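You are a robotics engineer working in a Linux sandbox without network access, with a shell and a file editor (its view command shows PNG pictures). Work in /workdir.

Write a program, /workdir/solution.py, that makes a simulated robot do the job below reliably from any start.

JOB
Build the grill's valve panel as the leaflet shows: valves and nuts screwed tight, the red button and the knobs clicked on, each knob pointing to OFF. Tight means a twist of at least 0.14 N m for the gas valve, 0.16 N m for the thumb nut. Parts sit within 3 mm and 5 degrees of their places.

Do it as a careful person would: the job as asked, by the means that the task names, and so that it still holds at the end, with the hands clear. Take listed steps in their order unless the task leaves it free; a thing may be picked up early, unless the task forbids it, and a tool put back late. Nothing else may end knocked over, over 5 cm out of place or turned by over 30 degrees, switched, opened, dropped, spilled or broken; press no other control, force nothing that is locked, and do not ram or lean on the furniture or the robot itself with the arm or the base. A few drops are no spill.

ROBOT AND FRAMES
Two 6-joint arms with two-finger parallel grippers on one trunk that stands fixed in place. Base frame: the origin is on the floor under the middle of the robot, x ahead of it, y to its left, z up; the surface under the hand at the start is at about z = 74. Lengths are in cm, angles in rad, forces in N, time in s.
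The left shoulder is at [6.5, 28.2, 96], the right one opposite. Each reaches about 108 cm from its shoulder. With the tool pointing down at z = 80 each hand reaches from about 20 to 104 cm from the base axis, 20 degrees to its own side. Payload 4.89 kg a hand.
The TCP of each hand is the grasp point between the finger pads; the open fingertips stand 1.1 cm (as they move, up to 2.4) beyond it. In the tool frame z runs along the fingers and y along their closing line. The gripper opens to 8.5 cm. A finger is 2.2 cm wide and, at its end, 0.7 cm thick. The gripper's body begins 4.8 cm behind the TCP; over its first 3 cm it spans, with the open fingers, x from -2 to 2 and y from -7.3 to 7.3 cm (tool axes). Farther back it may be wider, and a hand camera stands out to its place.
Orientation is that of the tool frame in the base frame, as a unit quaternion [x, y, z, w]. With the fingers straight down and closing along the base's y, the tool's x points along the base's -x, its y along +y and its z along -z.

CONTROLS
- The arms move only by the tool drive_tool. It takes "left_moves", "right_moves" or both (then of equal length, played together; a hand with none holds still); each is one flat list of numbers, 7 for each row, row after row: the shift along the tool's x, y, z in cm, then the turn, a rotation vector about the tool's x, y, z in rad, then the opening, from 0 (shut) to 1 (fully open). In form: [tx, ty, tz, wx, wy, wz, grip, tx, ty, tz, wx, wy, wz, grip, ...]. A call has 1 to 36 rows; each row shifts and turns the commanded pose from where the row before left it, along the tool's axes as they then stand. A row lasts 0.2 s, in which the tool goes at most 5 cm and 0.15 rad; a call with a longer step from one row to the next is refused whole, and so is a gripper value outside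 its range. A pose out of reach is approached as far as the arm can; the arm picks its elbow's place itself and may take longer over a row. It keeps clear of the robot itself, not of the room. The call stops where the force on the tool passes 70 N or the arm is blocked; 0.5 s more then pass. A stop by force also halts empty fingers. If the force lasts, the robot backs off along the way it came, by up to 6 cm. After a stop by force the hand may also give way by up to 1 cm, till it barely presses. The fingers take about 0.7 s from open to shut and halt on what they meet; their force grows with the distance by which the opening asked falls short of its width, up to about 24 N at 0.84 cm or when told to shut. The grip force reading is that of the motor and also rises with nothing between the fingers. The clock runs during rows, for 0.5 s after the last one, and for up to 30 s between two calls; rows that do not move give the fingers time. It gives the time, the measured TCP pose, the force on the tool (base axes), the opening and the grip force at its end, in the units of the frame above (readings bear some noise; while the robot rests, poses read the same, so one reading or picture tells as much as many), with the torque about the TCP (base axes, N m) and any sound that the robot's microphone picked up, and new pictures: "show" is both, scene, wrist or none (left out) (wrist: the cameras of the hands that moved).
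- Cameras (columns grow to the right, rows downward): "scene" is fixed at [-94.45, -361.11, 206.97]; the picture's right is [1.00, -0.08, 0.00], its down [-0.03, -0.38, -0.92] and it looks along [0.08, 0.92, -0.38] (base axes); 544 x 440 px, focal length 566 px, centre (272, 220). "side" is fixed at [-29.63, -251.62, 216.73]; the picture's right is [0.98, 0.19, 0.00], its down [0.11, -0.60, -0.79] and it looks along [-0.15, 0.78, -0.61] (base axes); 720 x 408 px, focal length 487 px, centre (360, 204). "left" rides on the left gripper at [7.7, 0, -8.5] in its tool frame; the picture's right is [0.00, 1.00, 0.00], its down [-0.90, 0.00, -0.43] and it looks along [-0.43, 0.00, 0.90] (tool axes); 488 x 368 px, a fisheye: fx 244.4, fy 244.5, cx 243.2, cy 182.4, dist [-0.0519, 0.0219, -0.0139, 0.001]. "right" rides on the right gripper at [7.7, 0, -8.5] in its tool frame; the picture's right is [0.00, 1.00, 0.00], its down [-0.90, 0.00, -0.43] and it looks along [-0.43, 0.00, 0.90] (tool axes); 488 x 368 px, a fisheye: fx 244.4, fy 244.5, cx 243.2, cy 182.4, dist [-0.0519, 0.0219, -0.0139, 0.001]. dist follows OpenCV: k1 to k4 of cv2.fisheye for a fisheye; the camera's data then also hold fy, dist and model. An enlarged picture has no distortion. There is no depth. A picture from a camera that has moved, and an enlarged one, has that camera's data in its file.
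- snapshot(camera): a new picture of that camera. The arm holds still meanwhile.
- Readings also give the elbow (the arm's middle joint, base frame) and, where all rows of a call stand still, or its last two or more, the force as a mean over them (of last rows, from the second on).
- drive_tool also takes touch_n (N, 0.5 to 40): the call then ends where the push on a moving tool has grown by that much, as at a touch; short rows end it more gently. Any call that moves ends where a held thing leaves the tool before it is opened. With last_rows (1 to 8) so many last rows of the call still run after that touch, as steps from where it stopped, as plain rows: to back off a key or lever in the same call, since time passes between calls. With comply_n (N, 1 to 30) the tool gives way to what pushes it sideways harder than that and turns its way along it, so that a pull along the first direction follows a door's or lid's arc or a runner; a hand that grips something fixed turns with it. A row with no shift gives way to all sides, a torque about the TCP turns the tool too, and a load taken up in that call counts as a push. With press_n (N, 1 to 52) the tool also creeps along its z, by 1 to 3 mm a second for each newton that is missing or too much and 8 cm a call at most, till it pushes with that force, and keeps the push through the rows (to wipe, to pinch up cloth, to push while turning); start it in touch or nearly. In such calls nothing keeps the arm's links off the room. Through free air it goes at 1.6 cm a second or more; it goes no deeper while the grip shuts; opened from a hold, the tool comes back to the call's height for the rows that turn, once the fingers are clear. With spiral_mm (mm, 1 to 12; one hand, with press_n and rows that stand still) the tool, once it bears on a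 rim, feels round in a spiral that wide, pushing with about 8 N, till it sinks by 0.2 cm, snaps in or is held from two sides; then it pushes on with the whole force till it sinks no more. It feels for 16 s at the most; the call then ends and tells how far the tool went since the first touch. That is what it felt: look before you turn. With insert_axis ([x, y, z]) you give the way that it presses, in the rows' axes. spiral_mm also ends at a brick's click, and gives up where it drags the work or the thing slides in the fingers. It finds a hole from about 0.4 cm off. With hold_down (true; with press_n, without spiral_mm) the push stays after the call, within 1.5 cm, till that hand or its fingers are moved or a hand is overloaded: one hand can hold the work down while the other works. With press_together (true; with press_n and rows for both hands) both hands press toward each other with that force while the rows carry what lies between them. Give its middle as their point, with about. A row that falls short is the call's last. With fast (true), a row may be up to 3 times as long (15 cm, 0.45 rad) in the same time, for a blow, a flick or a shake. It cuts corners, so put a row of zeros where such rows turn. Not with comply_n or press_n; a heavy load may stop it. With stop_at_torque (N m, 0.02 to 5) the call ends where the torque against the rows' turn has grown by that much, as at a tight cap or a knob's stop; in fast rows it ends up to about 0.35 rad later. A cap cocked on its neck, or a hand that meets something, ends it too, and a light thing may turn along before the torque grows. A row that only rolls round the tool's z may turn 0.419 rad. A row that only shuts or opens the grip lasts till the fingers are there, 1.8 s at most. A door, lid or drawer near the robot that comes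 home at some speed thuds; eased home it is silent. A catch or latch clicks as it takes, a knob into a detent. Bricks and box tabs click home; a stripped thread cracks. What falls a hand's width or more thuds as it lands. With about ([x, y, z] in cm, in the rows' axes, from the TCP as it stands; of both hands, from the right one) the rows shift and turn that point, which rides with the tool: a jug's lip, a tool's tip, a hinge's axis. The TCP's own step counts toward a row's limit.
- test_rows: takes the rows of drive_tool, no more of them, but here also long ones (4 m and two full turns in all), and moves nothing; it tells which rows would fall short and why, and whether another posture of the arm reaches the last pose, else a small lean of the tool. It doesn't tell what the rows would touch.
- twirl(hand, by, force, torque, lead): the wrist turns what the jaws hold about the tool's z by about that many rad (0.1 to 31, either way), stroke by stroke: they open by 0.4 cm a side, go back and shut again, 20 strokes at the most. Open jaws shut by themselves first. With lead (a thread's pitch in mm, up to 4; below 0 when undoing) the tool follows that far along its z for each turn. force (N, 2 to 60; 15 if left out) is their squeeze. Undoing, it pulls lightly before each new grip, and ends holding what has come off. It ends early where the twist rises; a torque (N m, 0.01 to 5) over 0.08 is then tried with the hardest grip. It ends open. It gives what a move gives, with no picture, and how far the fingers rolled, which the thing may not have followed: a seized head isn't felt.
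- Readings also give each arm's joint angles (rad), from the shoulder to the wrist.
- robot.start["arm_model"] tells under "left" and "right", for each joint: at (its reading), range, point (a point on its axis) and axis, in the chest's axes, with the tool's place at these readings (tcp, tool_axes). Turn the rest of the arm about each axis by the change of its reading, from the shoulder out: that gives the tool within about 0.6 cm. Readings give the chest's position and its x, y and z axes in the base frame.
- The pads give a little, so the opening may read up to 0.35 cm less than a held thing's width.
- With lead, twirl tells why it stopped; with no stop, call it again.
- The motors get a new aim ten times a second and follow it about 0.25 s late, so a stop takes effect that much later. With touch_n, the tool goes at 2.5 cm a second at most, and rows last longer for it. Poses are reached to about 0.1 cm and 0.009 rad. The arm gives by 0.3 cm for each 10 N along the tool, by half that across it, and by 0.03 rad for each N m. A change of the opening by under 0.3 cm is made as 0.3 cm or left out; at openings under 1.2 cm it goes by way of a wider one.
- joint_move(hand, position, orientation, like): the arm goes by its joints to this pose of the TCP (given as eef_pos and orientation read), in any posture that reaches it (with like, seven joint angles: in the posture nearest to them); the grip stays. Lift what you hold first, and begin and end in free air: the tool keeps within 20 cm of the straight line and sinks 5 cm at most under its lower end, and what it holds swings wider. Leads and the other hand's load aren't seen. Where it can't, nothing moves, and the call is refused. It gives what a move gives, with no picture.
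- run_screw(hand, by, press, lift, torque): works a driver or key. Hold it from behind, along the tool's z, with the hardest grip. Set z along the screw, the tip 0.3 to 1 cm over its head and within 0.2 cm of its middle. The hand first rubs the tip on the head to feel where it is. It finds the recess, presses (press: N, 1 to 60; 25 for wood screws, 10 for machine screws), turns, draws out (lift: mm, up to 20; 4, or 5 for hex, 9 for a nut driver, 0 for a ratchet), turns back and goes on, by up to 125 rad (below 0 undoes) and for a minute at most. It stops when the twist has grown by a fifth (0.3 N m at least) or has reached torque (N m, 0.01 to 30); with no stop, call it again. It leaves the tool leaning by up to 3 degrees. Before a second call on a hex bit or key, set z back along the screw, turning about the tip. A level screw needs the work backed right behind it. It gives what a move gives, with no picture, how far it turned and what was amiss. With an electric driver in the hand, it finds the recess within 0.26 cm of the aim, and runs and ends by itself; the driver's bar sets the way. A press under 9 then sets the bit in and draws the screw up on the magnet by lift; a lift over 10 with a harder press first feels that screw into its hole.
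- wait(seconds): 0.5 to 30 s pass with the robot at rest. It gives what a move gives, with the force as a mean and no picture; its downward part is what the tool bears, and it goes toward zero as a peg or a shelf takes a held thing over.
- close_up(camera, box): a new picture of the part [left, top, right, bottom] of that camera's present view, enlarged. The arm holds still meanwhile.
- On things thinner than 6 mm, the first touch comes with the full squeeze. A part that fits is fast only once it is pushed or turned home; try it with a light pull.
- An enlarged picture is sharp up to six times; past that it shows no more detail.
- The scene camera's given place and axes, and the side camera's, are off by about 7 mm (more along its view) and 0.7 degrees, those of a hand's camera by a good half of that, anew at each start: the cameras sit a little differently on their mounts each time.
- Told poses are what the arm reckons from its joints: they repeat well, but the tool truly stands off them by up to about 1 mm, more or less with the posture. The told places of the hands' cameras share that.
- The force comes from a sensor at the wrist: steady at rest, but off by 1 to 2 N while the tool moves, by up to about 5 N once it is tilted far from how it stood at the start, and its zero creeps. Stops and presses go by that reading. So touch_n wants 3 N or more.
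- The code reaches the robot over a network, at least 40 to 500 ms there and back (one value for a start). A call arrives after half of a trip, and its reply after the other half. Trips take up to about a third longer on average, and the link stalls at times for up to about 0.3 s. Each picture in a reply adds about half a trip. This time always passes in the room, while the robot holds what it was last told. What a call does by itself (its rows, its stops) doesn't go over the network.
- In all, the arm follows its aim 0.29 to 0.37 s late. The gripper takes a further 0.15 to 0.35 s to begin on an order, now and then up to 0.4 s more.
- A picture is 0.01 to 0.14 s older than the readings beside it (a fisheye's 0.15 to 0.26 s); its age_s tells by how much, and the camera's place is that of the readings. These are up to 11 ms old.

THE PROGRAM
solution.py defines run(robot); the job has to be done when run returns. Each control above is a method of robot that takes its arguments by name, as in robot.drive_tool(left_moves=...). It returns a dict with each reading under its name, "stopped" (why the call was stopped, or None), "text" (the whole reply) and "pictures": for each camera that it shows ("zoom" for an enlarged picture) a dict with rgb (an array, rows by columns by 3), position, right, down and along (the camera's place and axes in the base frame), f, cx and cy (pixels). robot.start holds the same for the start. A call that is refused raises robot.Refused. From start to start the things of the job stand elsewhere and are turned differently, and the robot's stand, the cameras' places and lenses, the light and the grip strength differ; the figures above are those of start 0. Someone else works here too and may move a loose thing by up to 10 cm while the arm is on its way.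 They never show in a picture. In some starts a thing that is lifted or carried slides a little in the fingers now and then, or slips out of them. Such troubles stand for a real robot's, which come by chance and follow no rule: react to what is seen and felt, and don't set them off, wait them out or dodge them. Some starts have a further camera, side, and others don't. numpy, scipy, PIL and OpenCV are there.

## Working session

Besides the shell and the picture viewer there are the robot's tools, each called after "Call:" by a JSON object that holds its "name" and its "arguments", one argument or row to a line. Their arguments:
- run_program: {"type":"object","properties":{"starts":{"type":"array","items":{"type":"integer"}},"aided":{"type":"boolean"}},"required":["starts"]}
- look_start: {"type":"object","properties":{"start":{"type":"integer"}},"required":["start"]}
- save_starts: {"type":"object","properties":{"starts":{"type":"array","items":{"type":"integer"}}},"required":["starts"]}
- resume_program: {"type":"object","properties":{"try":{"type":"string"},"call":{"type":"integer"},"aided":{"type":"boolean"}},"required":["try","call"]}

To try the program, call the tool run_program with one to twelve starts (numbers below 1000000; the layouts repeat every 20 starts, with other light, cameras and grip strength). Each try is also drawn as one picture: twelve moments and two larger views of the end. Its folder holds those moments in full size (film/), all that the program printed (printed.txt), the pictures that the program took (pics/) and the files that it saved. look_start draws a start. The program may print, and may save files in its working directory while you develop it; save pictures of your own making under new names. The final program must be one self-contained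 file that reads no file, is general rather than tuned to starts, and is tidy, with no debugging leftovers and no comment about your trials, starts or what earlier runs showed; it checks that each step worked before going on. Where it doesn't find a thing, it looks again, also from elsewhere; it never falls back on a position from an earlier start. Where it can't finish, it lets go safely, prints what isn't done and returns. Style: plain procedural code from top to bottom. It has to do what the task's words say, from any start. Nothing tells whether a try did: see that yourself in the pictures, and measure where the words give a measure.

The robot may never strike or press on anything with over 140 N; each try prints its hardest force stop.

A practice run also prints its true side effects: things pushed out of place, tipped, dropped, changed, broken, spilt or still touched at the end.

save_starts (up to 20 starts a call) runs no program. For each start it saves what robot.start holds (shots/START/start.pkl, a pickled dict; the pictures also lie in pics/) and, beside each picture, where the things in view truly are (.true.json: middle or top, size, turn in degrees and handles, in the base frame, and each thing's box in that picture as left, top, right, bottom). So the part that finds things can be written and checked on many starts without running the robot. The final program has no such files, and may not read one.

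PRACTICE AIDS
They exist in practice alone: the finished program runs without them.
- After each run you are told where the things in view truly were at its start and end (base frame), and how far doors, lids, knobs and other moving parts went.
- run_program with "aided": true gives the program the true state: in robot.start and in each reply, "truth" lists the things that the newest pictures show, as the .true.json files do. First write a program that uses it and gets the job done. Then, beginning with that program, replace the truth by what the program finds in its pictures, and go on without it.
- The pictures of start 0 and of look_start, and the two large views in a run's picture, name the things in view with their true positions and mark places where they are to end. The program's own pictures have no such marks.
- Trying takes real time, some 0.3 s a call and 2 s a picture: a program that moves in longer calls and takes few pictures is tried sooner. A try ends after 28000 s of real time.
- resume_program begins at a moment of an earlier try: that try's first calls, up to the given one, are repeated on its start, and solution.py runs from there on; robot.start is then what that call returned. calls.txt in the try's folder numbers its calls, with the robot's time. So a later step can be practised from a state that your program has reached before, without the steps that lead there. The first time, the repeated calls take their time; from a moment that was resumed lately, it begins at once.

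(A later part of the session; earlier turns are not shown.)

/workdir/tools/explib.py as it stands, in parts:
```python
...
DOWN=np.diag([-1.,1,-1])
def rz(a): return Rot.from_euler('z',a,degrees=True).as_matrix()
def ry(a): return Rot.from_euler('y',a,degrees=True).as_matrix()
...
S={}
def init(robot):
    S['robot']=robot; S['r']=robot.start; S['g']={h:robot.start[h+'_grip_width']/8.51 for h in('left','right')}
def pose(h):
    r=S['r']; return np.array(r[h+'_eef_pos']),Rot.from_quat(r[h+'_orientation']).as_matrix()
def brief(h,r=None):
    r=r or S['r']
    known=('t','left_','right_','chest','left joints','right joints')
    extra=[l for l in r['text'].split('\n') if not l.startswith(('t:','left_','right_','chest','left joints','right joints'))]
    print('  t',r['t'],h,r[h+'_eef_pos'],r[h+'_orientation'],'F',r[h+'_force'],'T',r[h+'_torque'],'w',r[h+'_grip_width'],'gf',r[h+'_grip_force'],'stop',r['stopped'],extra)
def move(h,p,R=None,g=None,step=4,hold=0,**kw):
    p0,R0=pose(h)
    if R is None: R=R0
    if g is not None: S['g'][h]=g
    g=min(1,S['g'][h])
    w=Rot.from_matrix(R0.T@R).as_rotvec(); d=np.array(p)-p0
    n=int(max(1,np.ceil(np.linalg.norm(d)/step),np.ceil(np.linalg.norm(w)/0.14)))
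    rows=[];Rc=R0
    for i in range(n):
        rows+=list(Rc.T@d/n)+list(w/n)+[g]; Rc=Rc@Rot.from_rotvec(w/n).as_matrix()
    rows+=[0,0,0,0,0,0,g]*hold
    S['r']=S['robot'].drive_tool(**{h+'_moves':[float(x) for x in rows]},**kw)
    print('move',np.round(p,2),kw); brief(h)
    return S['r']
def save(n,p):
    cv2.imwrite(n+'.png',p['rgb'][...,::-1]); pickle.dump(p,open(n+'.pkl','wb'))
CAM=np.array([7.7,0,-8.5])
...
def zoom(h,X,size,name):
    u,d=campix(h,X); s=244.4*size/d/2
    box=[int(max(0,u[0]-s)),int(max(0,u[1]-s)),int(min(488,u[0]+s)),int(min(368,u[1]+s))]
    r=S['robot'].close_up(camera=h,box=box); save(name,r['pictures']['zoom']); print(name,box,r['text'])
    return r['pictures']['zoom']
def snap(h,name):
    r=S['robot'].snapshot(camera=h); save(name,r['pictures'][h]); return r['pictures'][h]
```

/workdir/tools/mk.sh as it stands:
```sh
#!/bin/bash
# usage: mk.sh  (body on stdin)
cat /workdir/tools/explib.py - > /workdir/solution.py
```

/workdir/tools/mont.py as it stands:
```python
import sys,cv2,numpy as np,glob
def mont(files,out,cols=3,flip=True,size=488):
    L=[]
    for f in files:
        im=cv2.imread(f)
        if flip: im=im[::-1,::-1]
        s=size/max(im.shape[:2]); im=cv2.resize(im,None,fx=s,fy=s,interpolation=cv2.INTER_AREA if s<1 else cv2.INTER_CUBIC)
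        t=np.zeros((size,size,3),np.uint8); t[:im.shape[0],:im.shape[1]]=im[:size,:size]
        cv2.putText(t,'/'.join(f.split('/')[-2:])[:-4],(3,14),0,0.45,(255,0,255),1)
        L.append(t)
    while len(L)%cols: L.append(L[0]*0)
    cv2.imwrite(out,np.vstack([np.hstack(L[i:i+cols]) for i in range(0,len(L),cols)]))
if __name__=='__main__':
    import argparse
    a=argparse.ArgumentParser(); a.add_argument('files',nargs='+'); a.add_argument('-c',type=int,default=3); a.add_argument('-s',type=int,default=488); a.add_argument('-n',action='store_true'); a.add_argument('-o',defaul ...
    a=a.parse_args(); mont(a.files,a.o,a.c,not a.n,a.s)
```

View /workdir/view/a.png

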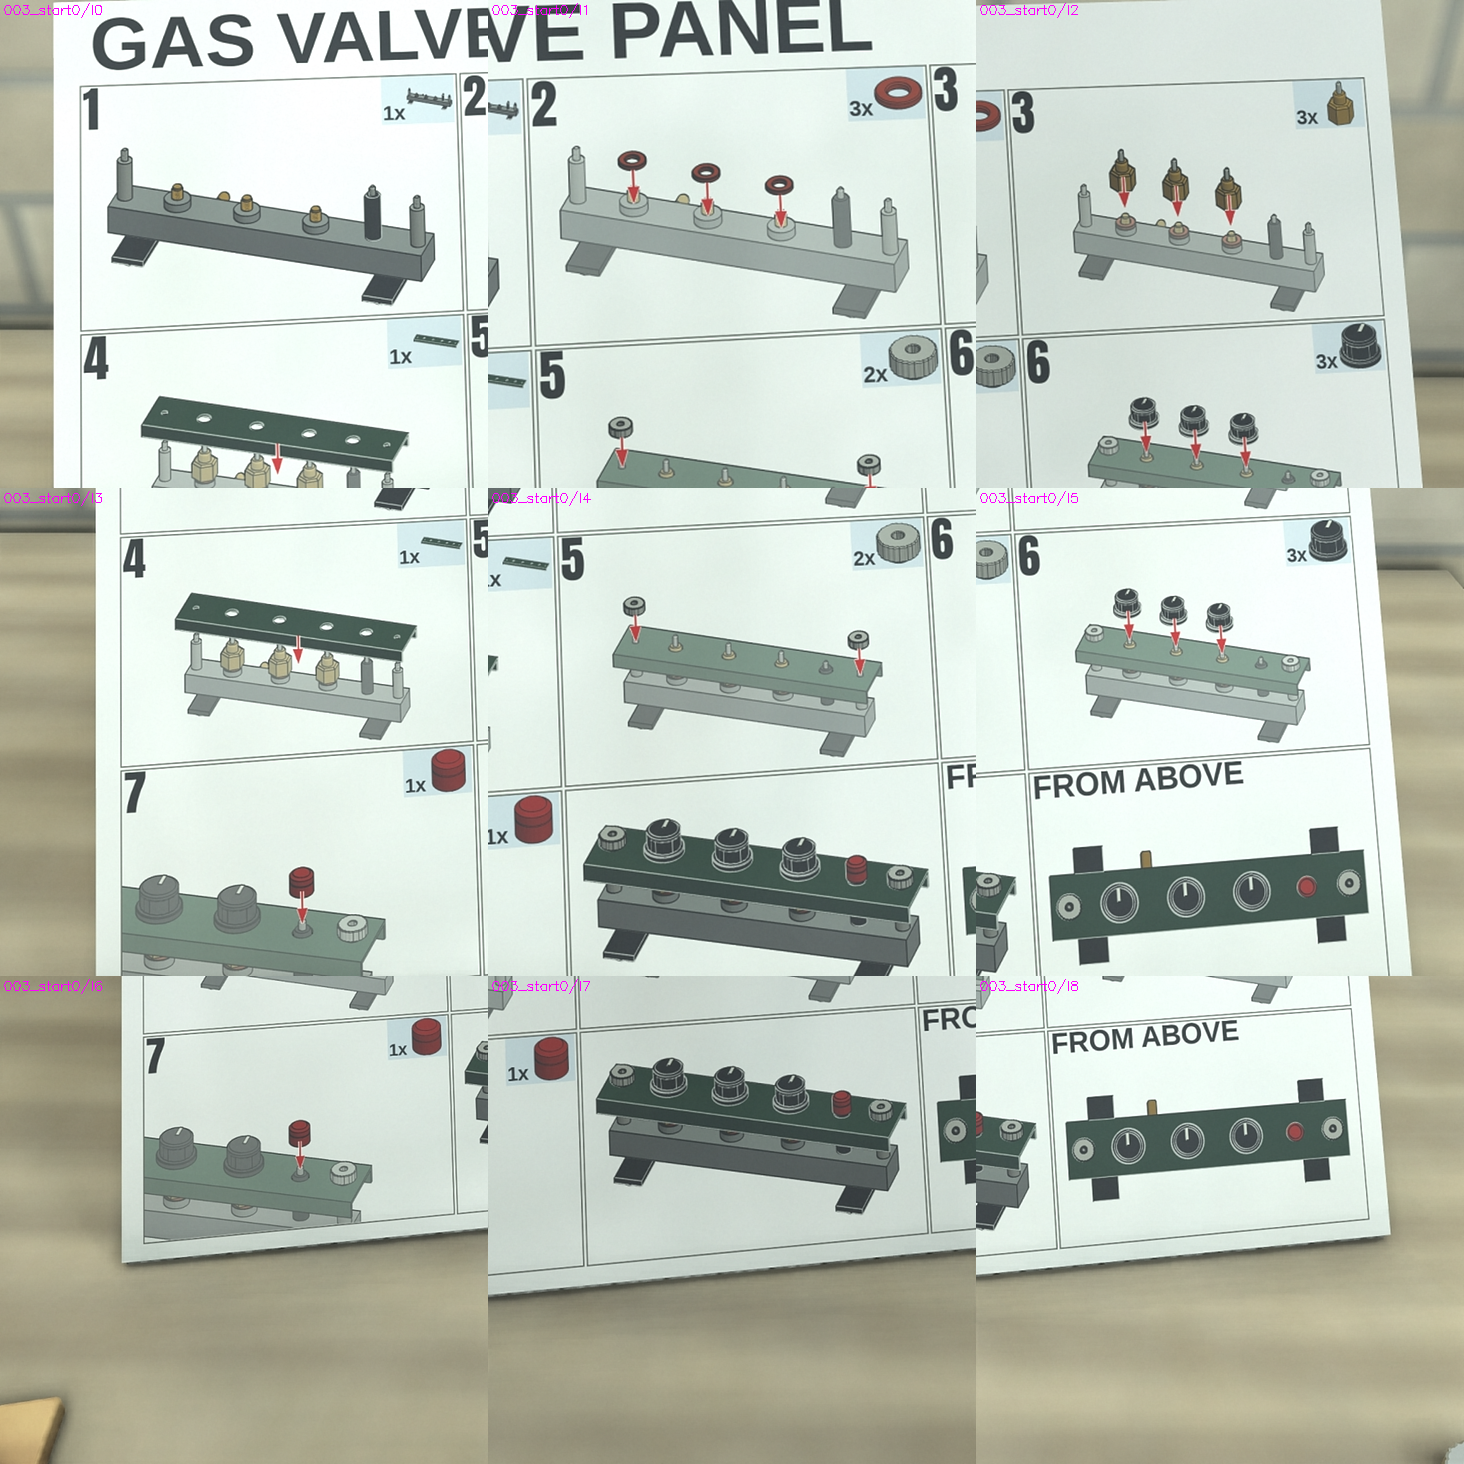

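View /workdir/view/b.png

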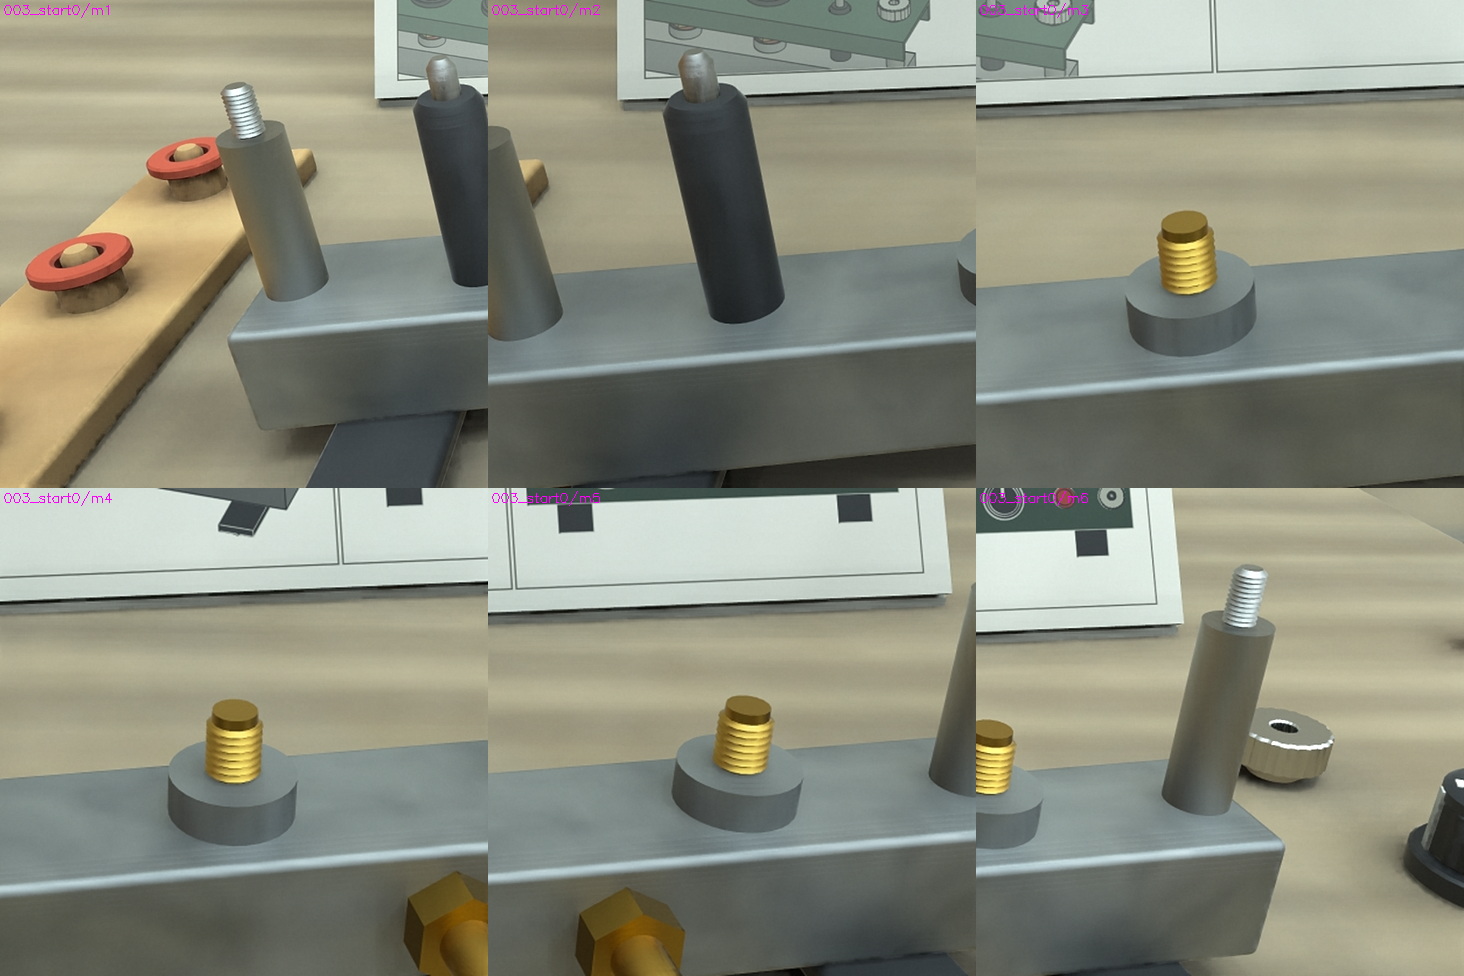

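View /workdir/view/c.png

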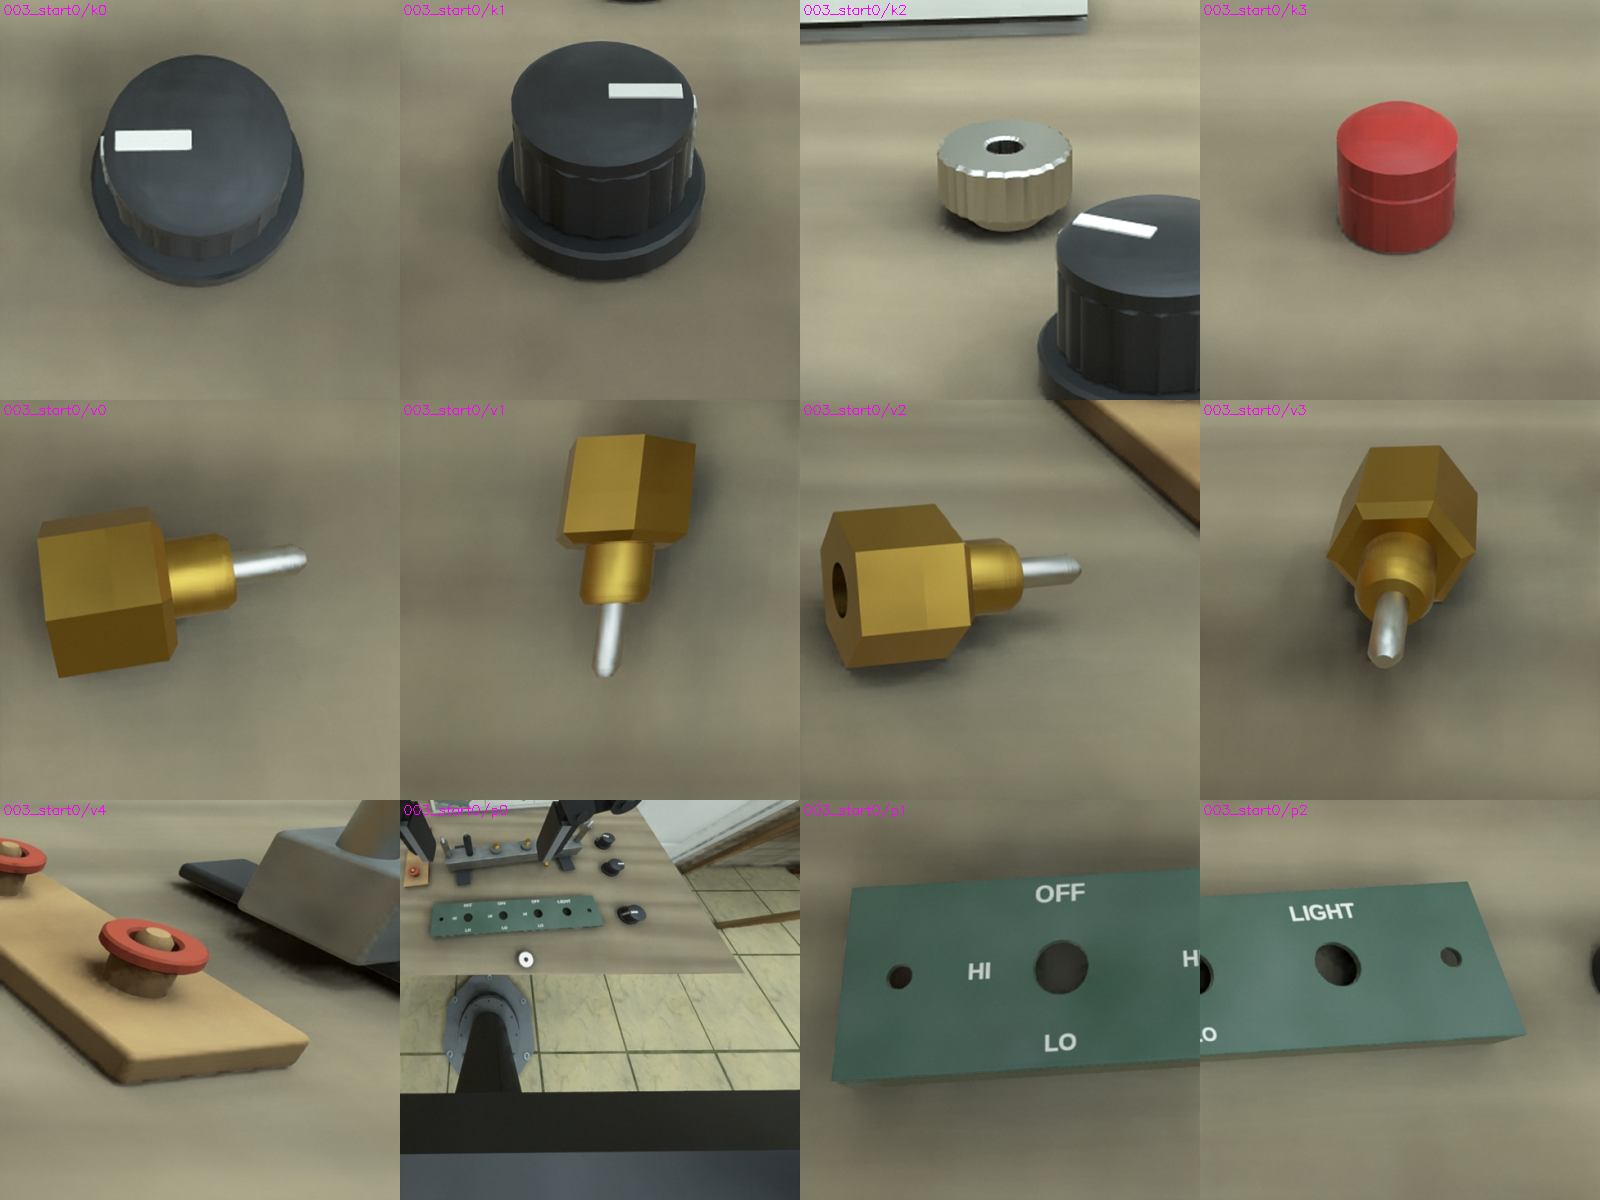

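```bash
cd /workdir; python3 - <<'E'
import cv2,numpy as np
T=[]
for i in range(20):
    a=cv2.imread(f'shots/{i}/pics/000_left.png')[:250][::-1,::-1]; 
    a=cv2.resize(a,None,fx=0.8,fy=0.8,interpolation=cv2.INTER_AREA)
    cv2.putText(a,str(i),(5,20),0,0.7,(255,0,255),2); T.append(a)
cv2.imwrite('view/a.png',np.vstack([np.hstack(T[r*4:r*4+4]) for r in range(5)]))
T=[]
for i in range(20):
    a=cv2.imread(f'shots/{i}/pics/000_right.png')[:250][::-1,::-1]; 
    a=cv2.resize(a,None,fx=0.8,fy=0.8,interpolation=cv2.INTER_AREA)
    cv2.putText(a,str(i),(5,20),0,0.7,(255,0,255),2); T.append(a)
cv2.imwrite('view/b.png',np.vstack([np.hstack(T[r*4:r*4+4]) for r in range(5)]))
import pickle
for i in range(0,20,4):
    s=pickle.load(open(f'shots/{i}/start.pkl','rb')); p=s['pictures']['left']; print({k:v for k,v in p.items() if k in('f','fy','cx','cy','dist')})
E
```

```text
{'f': 244.4, 'cx': 243.2, 'cy': 182.4, 'fy': 244.5, 'dist': array([-0.0519,  0.0219, -0.0139,  0.001 ])}
{'f': 244.4, 'cx': 243.2, 'cy': 182.4, 'fy': 244.5, 'dist': array([-0.0519,  0.0219, -0.0139,  0.001 ])}
{'f': 244.4, 'cx': 243.2, 'cy': 182.4, 'fy': 244.5, 'dist': array([-0.0519,  0.0219, -0.0139,  0.001 ])}
{'f': 244.4, 'cx': 243.2, 'cy': 182.4, 'fy': 244.5, 'dist': array([-0.0519,  0.0219, -0.0139,  0.001 ])}
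{'f': 244.4, 'cx': 243.2, 'cy': 182.4, 'fy': 244.5, 'dist': array([-0.0519,  0.0219, -0.0139,  0.001 ])}
```

View /workdir/view/a.png

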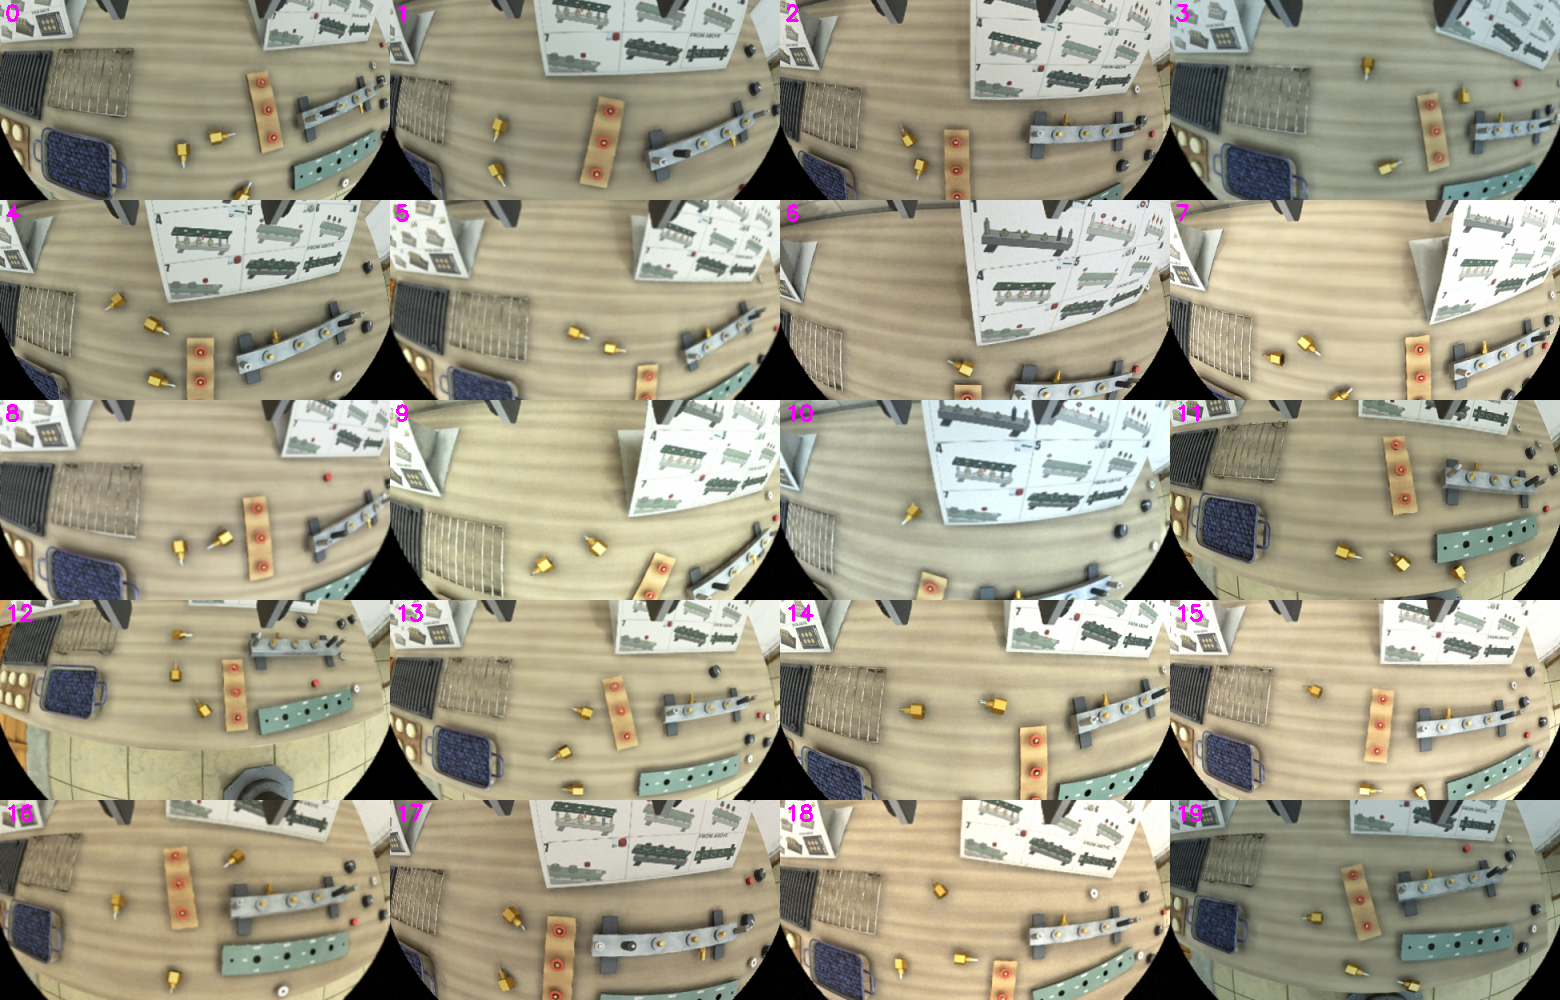

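View /workdir/view/b.png

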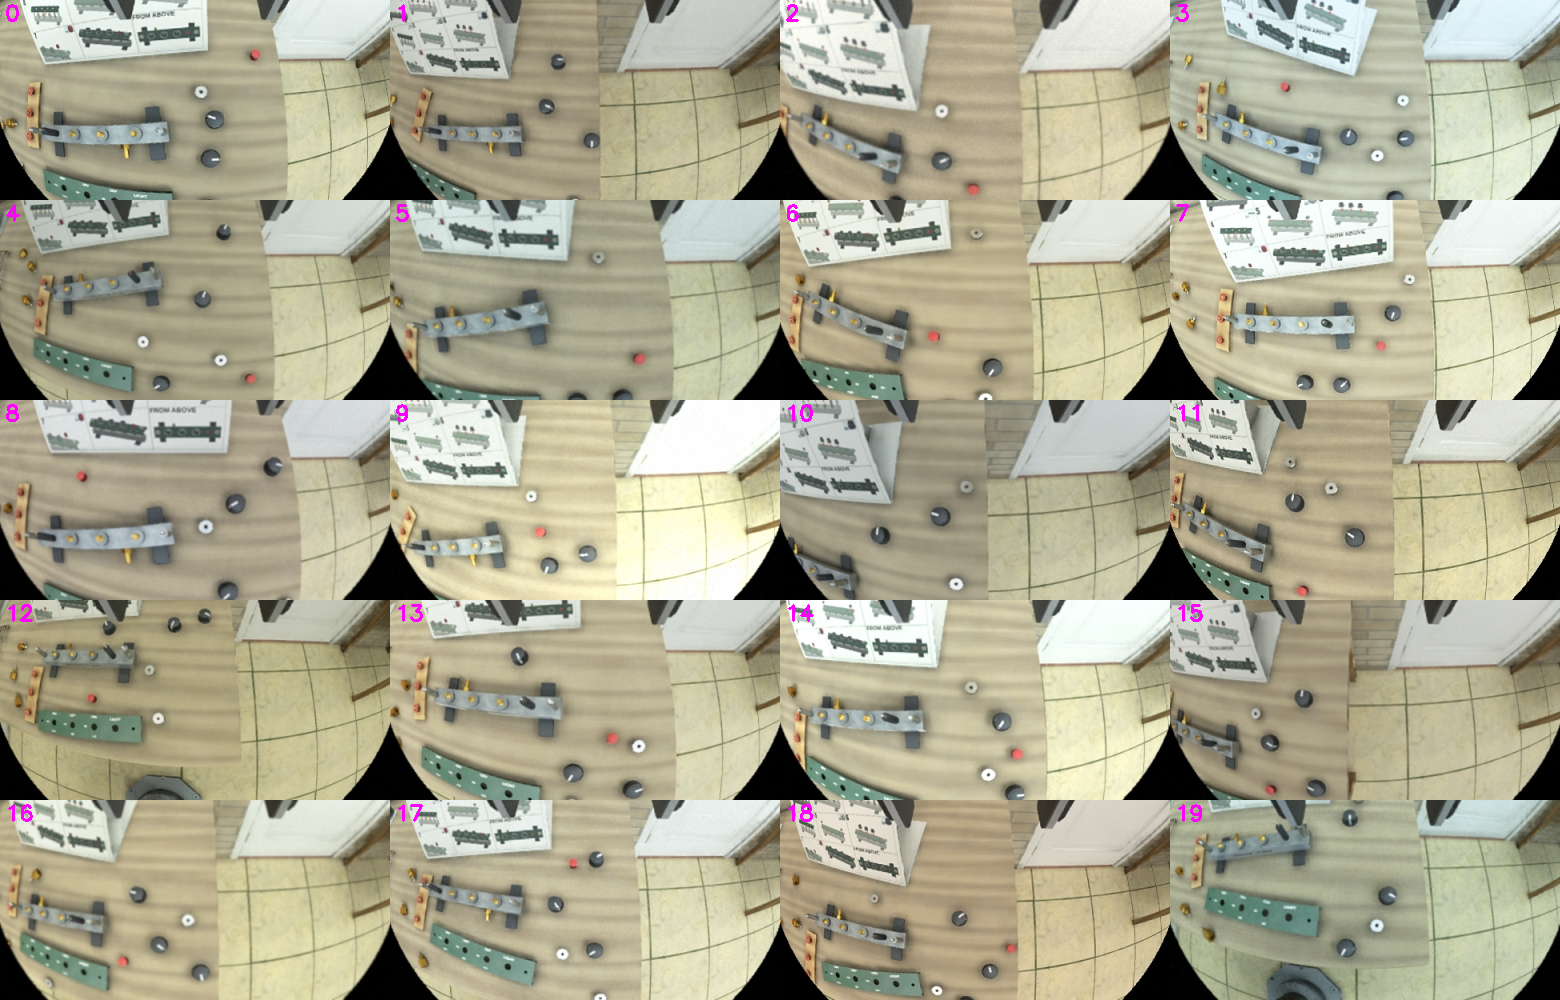

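```bash
cd /workdir; python3 - <<'E'
import re
s=open('tools/explib.py').read()
s=s.replace("def save(n,p):\n    cv2.imwrite","def save(n,p,h=None):\n    p=dict(p)\n    if h: p['tool']=pose(h); p['hand']=h; p['width']=S['r'][h+'_grip_width']; p['joints']=S['r'][h+'_joint angles']\n    cv2.imwrite")
s=s.replace("save(name,r['pictures']['zoom']); print(name,box,r['text'])","save(name,r['pictures']['zoom'],h)")
s=s.replace("save(name,r['pictures'][h])","save(name,r['pictures'][h],h)")
s=s.replace("    print('move',np.round(p,2),kw); brief(h)\n","    if S.get('v',1): print('move',np.round(p,2),kw); brief(h)\n")
s+='''def look(h,X,R,d):
    """put the tool so that X lies d ahead on the camera's axis, a little toward the picture's top"""
    q=CAM+d*np.array([-0.35,0,0.937])
    move(h,np.array(X)-R@q,R,hold=2)
'''
open('tools/explib.py','w').write(s)
E
tools/mk.sh <<'E'
def run(robot):
    init(robot); S['v']=0
    move('left',[45,42,108],DOWN)
    M=np.array([52.8,-5.6,80]); a=np.radians(99); u=np.array([np.cos(a),np.sin(a),0])
    P=np.array([39.2,-5.2,75.7]); a=np.radians(-87); v=np.array([np.cos(a),np.sin(a),0])
    move('right',[45,-15,102],DOWN)
    k=0
    for yaw,tilt in [(0,0),(0,-30),(70,0),(150,0),(-70,0),(-150,0),(0,20)]:
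        R=rz(yaw)@ry(tilt)@DOWN
        if yaw==-70: move('right',pose('right')[0],DOWN)
        look('right',P,R,26)
        snap('right','P%d_s'%k)
        for i,s in enumerate([-10,0,10]): zoom('right',P+s*v,13,'P%d_%d'%(k,i))
        k+=1
    k=0
    for yaw,tilt in [(0,0),(0,-35),(60,-20),(-60,-20),(-160,0)]:
        R=rz(yaw)@ry(tilt)@DOWN
        look('right',M,R,22)
        snap('right','M%d_s'%k)
        for i,s in enumerate([-11,0,11]): zoom('right',M+s*u-[0,0,1],13,'M%d_%d'%(k,i))
        k+=1
    move('right',[45,-5,100],DOWN,hold=2)
    for g in [1,0.75,0.5,0.3,0]:
        move('right',[45,-5,100],DOWN,g=g,hold=6); brief('right')
        snap('right','G%d_s'%(g*100))
        r=robot.close_up(camera='right',box=[244-110,170,244+110,340]); save('G%d_z'%(g*100),r['pictures']['zoom'],'right')
    print(S['r']['text'])
    for c,box in [('scene',[330,60,520,230]),('side',[500,0,700,200])]:
        r=robot.close_up(camera=c,box=box); save(c,r['pictures']['zoom'])
    move('left',[45,25,100],rz(-90)@ry(-60)@DOWN,hold=2)
    snap('left','hand_s')
    zoom('left',[45,-5,110],30,'hand_z')
E
```

```text
(no output)
```

Call:
{"name": "run_program", "arguments": {
  "starts": [0]
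}}

```text
start 0: the program ran to its end; ended at 119 s after 84 calls; force stops 0; side effects: none; picture: runs/004_start0/film.png
truly, at the start (base frame, cm): gas manifold middle [52.8, -5.6, 78.7], turned 99.0 degrees; sealing washer middle [48.2, 15.2, 76.2], turned -82.0 degrees; sealing washer middle [54.0, 16.0, 76.2], turned -82.0 degrees; sealing washer middle [59.7, 16.7, 76.2], turned -82.0 degrees; fascia plate middle [39.2, -5.2, 74.8], turned -87.0 degrees; gas valve middle [49.5, 25.0, 75.3], turned 99.0 degrees; gas valve middle [45.6, 32.5, 75.3], turned 3.0 degrees; gas valve middle [37.4, 20.7, 75.3], turned 151.0 degrees; thumb nut middle [62.5, -25.5, 74.7], turned 86.0 degrees; thumb nut middle [31.8, -6.3, 74.7], turned -76.0 degrees; control knob middle [57.3, -28.1, 75.2], turned -22.0 degrees; control knob middle [49.8, -27.2, 75.2], turned -180.0 degrees; control knob middle [39.4, -27.0, 75.2], turned 1.0 degrees; spark button middle [70.3, -37.0, 74.9], turned -9.0 degrees; leaflet middle [79.2, -5.2, 87.3], turned -85.0 degrees; peg board middle [54.0, 16.0, 75.3], turned -82.0 degrees
truly, at the end (base frame, cm): gas manifold middle [52.8, -5.6, 78.7], turned 99.0 degrees; sealing washer middle [48.2, 15.2, 76.2], turned -82.0 degrees; sealing washer middle [54.0, 16.0, 76.2], turned -82.0 degrees; sealing washer middle [59.7, 16.7, 76.2], turned -82.0 degrees; fascia plate middle [39.2, -5.2, 74.8], turned -87.0 degrees; gas valve middle [49.5, 25.0, 75.3], turned 99.0 degrees; gas valve middle [45.6, 32.5, 75.3], turned 3.0 degrees; gas valve middle [37.4, 20.7, 75.3], turned 151.0 degrees; thumb nut middle [62.5, -25.5, 74.7], turned 86.0 degrees; thumb nut middle [31.8, -6.3, 74.7], turned -76.0 degrees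; control knob middle [57.3, -28.1, 75.2], turned -22.0 degrees; control knob middle [49.8, -27.2, 75.2], turned -180.0 degrees; control knob middle [39.4, -27.0, 75.2], turned 1.0 degrees; spark button middle [70.3, -37.0, 74.9], turned -9.0 degrees; peg board middle [54.0, 16.0, 75.3], turned -82.0 degrees; leaflet middle [79.2, -5.2, 87.3], turned -85.0 degrees
  t 93.1 right [44.99, -4.97, 99.93] [0.002, 1.0, -0.001, 0.001] F [-0.3, 0.1, 0.1] T [-0.01, -0.06, 0.01] w 8.51 gf 0.0 stop None []
  t 97.2 right [45.0, -5.01, 100.05] [-0.004, 1.0, 0.0, -0.003] F [-0.2, 0.2, -0.5] T [-0.04, -0.03, 0.01] w 6.39 gf 0.0 stop None []
  t 101.5 right [45.0, -5.02, 99.93] [0.001, 1.0, -0.001, 0.001] F [-0.7, 0.1, 0.1] T [-0.03, -0.1, 0.0] w 4.21 gf 0.2 stop None []
  t 105.7 right [45.02, -5.05, 100.04] [0.001, 1.0, 0.004, 0.002] F [-0.6, -0.2, 0.1] T [0.01, -0.08, 0.0] w 2.53 gf 0.0 stop None []
  t 109.7 right [45.02, -4.91, 100.04] [0.001, 1.0, -0.001, 0.001] F [-0.8, 0.0, -0.4] T [-0.01, -0.12, 0.02] w 0.0 gf 18.3 stop None []
t: 109.7
left_eef_pos: [44.95, 42.0, 107.97]
left_orientation: [0.0, 1.0, 0.0, -0.001]
left_force: [0.6, -0.2, -1.1]
left_mean force: [0.61, -0.14, -0.98]
left_torque: [0.03, 0.08, 0.0]
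left_grip_width: 8.51
left_grip_force: 0.0
left_joint angles: [-0.351, -0.295, 0.0, 1.979, 1.684, 1.571, -0.351]
left_elbow: [-5.41, 37.11, 136.7]
right_eef_pos: [45.02, -4.91, 100.04]
right_orientation: [0.001, 1.0, -0.001, 0.001]
right_force: [-0.8, 0.0, -0.4]
right_mean force: [-0.6, 0.0, -0.31]
right_torque: [-0.01, -0.12, 0.02]
right_grip_width: 0.0
right_grip_force: 18.3
right_joint angles: [0.51, 0.129, 0.0, 1.805, 1.936, 1.573, 0.511]
right_elbow: [10.41, -38.7, 138.1]
right joints allow a turn about the tool's z of: [2.443, -3.491]
chest position: [-0.01, 0.0, 96.02]
chest axes: [[1.0, 0.0, 0.0], [0.0, 1.0, 0.0], [0.0, 0.0, 1.0]]
```

```bash
cd /workdir; d=runs/004_start0; python3 tools/mont.py $d/M0_?.png $d/M2_?.png $d/G100_z.png $d/G30_z.png $d/G30_s.png $d/hand_s.png -c 4 -s 400;  python3 tools/mont.py $d/scene.png $d/side.png $d/hand_z.png -n -o view/b.png
```

```text
(no output)
```

View /workdir/view/a.png

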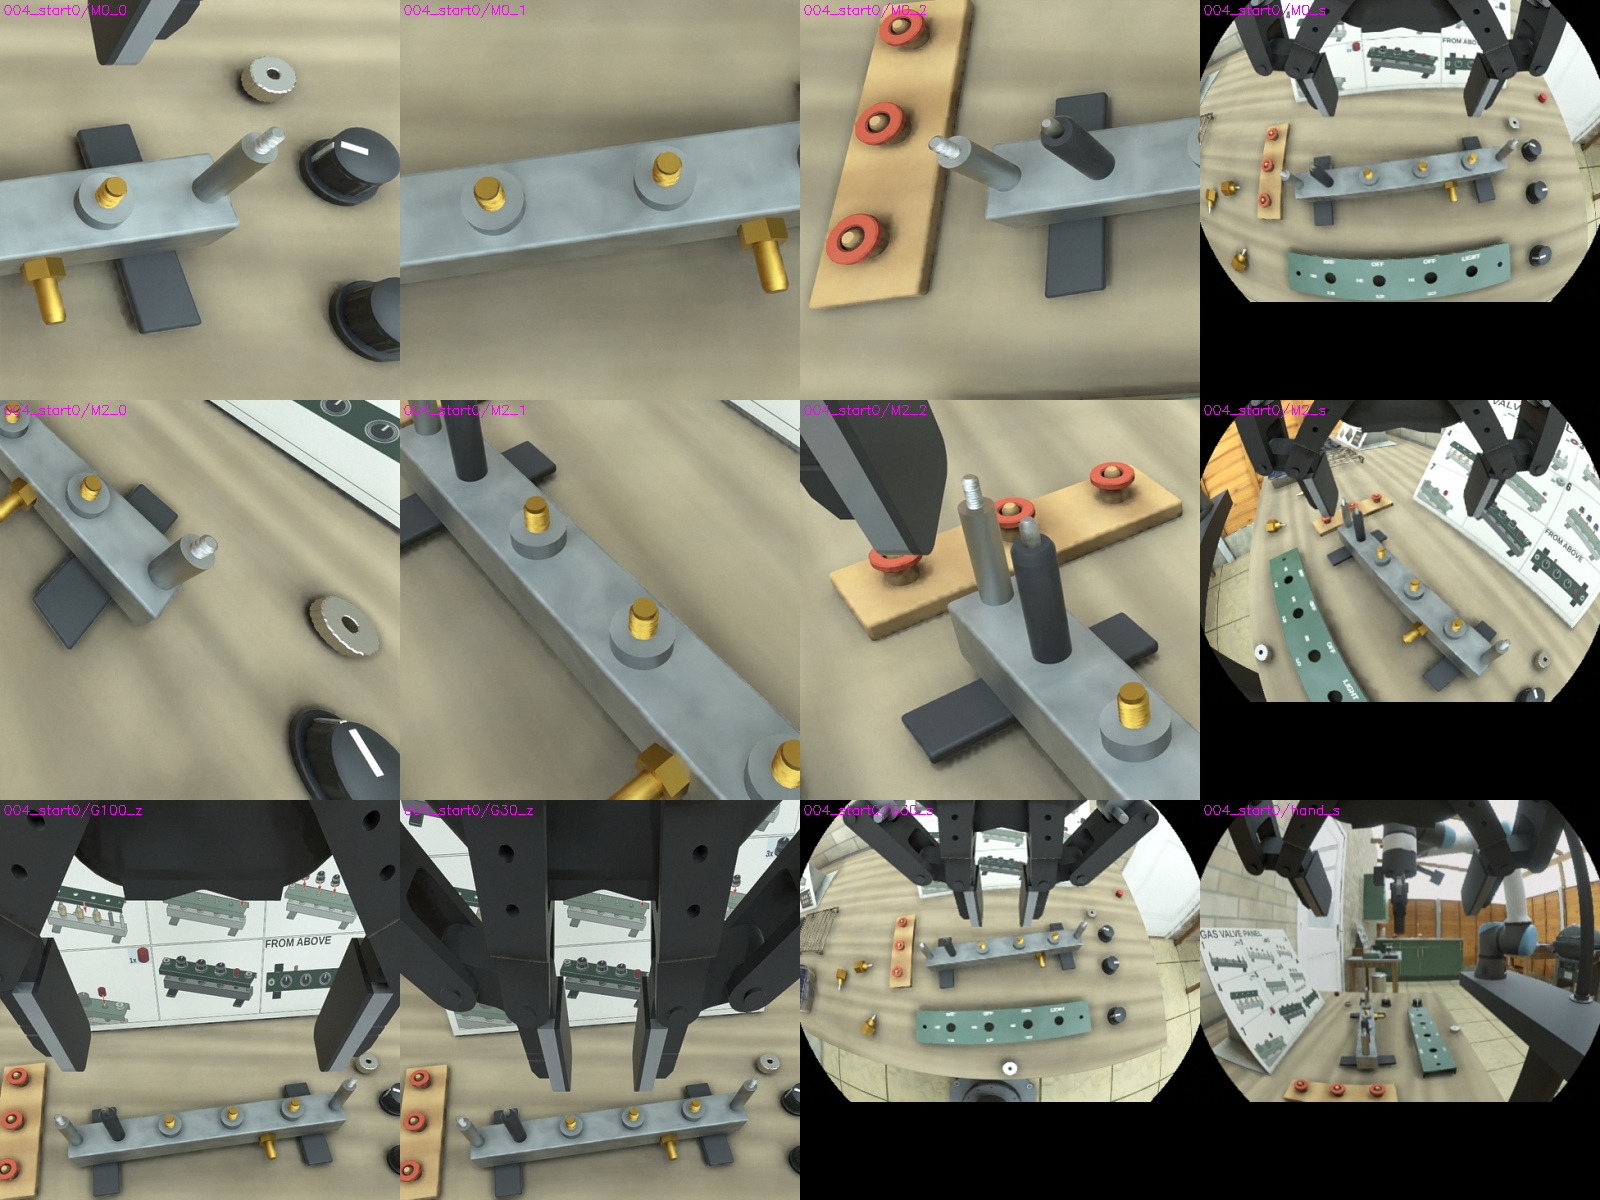

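View /workdir/view/b.png

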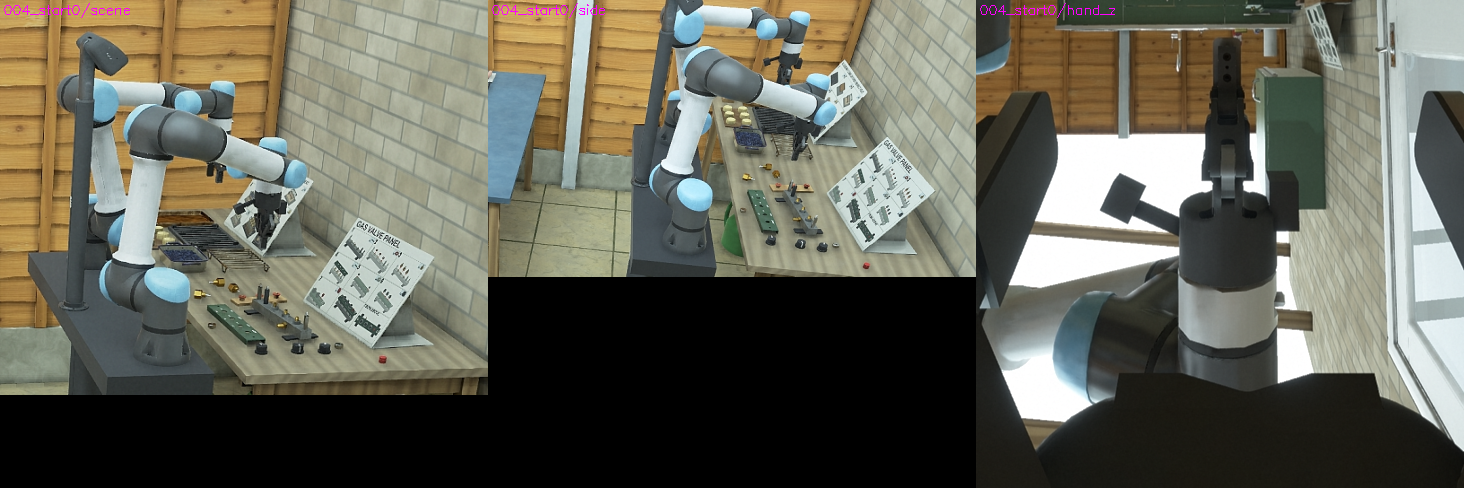

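```bash
cd /workdir; cat > tools/sift_cal.py <<'E'
"""offline: mount error of a hand camera from feature matches (reference only)"""
import pickle,glob,sys,cv2,numpy as np
from scipy.spatial.transform import Rotation as Rot
from scipy.optimize import least_squares
def campose(p,m):
    R=np.stack([p['right'],p['down'],p['along']],1); U,_,V=np.linalg.svd(R); R=U@V
    return R@Rot.from_rotvec(m[3:]).as_matrix(), p['position']+R@m[:3]
def proj(p,m,X):
    R,t=campose(p,m); c=(X-t)@R
    if 'dist' in p:
        r=np.hypot(c[...,0],c[...,1])+1e-12; th=np.arctan2(r,c[...,2]); k=p['dist']
        td=th*(1+k[0]*th**2+k[1]*th**4+k[2]*th**6+k[3]*th**8)
        return np.stack([p['cx']+p['f']*td*c[...,0]/r,p['cy']+p['fy']*td*c[...,1]/r],-1)
    return np.stack([p['cx']+p['f']*c[...,0]/c[...,2],p['cy']+p['f']*c[...,1]/c[...,2]],-1)
def rect(p,m,O,A,B,na,nb,res):
    a,b=np.meshgrid((np.arange(na)-na/2)/res,(np.arange(nb)-nb/2)/res)
    uv=proj(p,m,O+a[...,None]*A+b[...,None]*B).astype(np.float32)
    return cv2.remap(p['rgb'],uv[...,0],uv[...,1],cv2.INTER_CUBIC)
def grid(im,res,oa=0,ob=0,sb=1):
    nb,na=im.shape[:2]; im=im.copy(); o=im.copy()
    for k in range(-40,41):
        x=int(round(na/2+(k-oa)*res)); 
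        if 0<=x<na: cv2.line(o,(x,0),(x,nb),(0,255,255)); cv2.putText(im,str(k),(x+2,10),0,0.4,(255,0,255))
    for k in range(-40,100):
        y=int(round(nb/2+sb*(k-ob)*res)); 
        if 0<=y<nb: cv2.line(o,(0,y),(na,y),(0,255,255)); cv2.putText(im,str(k),(2,y-2),0,0.4,(255,0,255))
    return cv2.addWeighted(im,0.7,o,0.3,0)
E
python3 - <<'E'
import sys; sys.path.insert(0,'tools')
from sift_cal import *
# plate: align rectified views by ECC-free approach: sift on rectified views
P=np.array([39.2,-5.2,75.7]); a=np.radians(-87); v=np.array([np.cos(a),np.sin(a),0]); w=np.array([-v[1],v[0],0])
m=np.zeros(6)
T=[]
for k in [0,2,3,5]:
    ims=[rect(pickle.load(open(f'runs/004_start0/P{k}_{i}.pkl','rb')),m,P,v,-w,1500,320,45) for i in range(3)]
    im=np.hstack([ims[0][:,:525],ims[1][:,525:975],ims[2][:,975:]])
    T.append(grid(im,45,sb=-1))
cv2.imwrite('view/a.png',np.vstack(T)[...,::-1])
E
```

```text
(no output)
```

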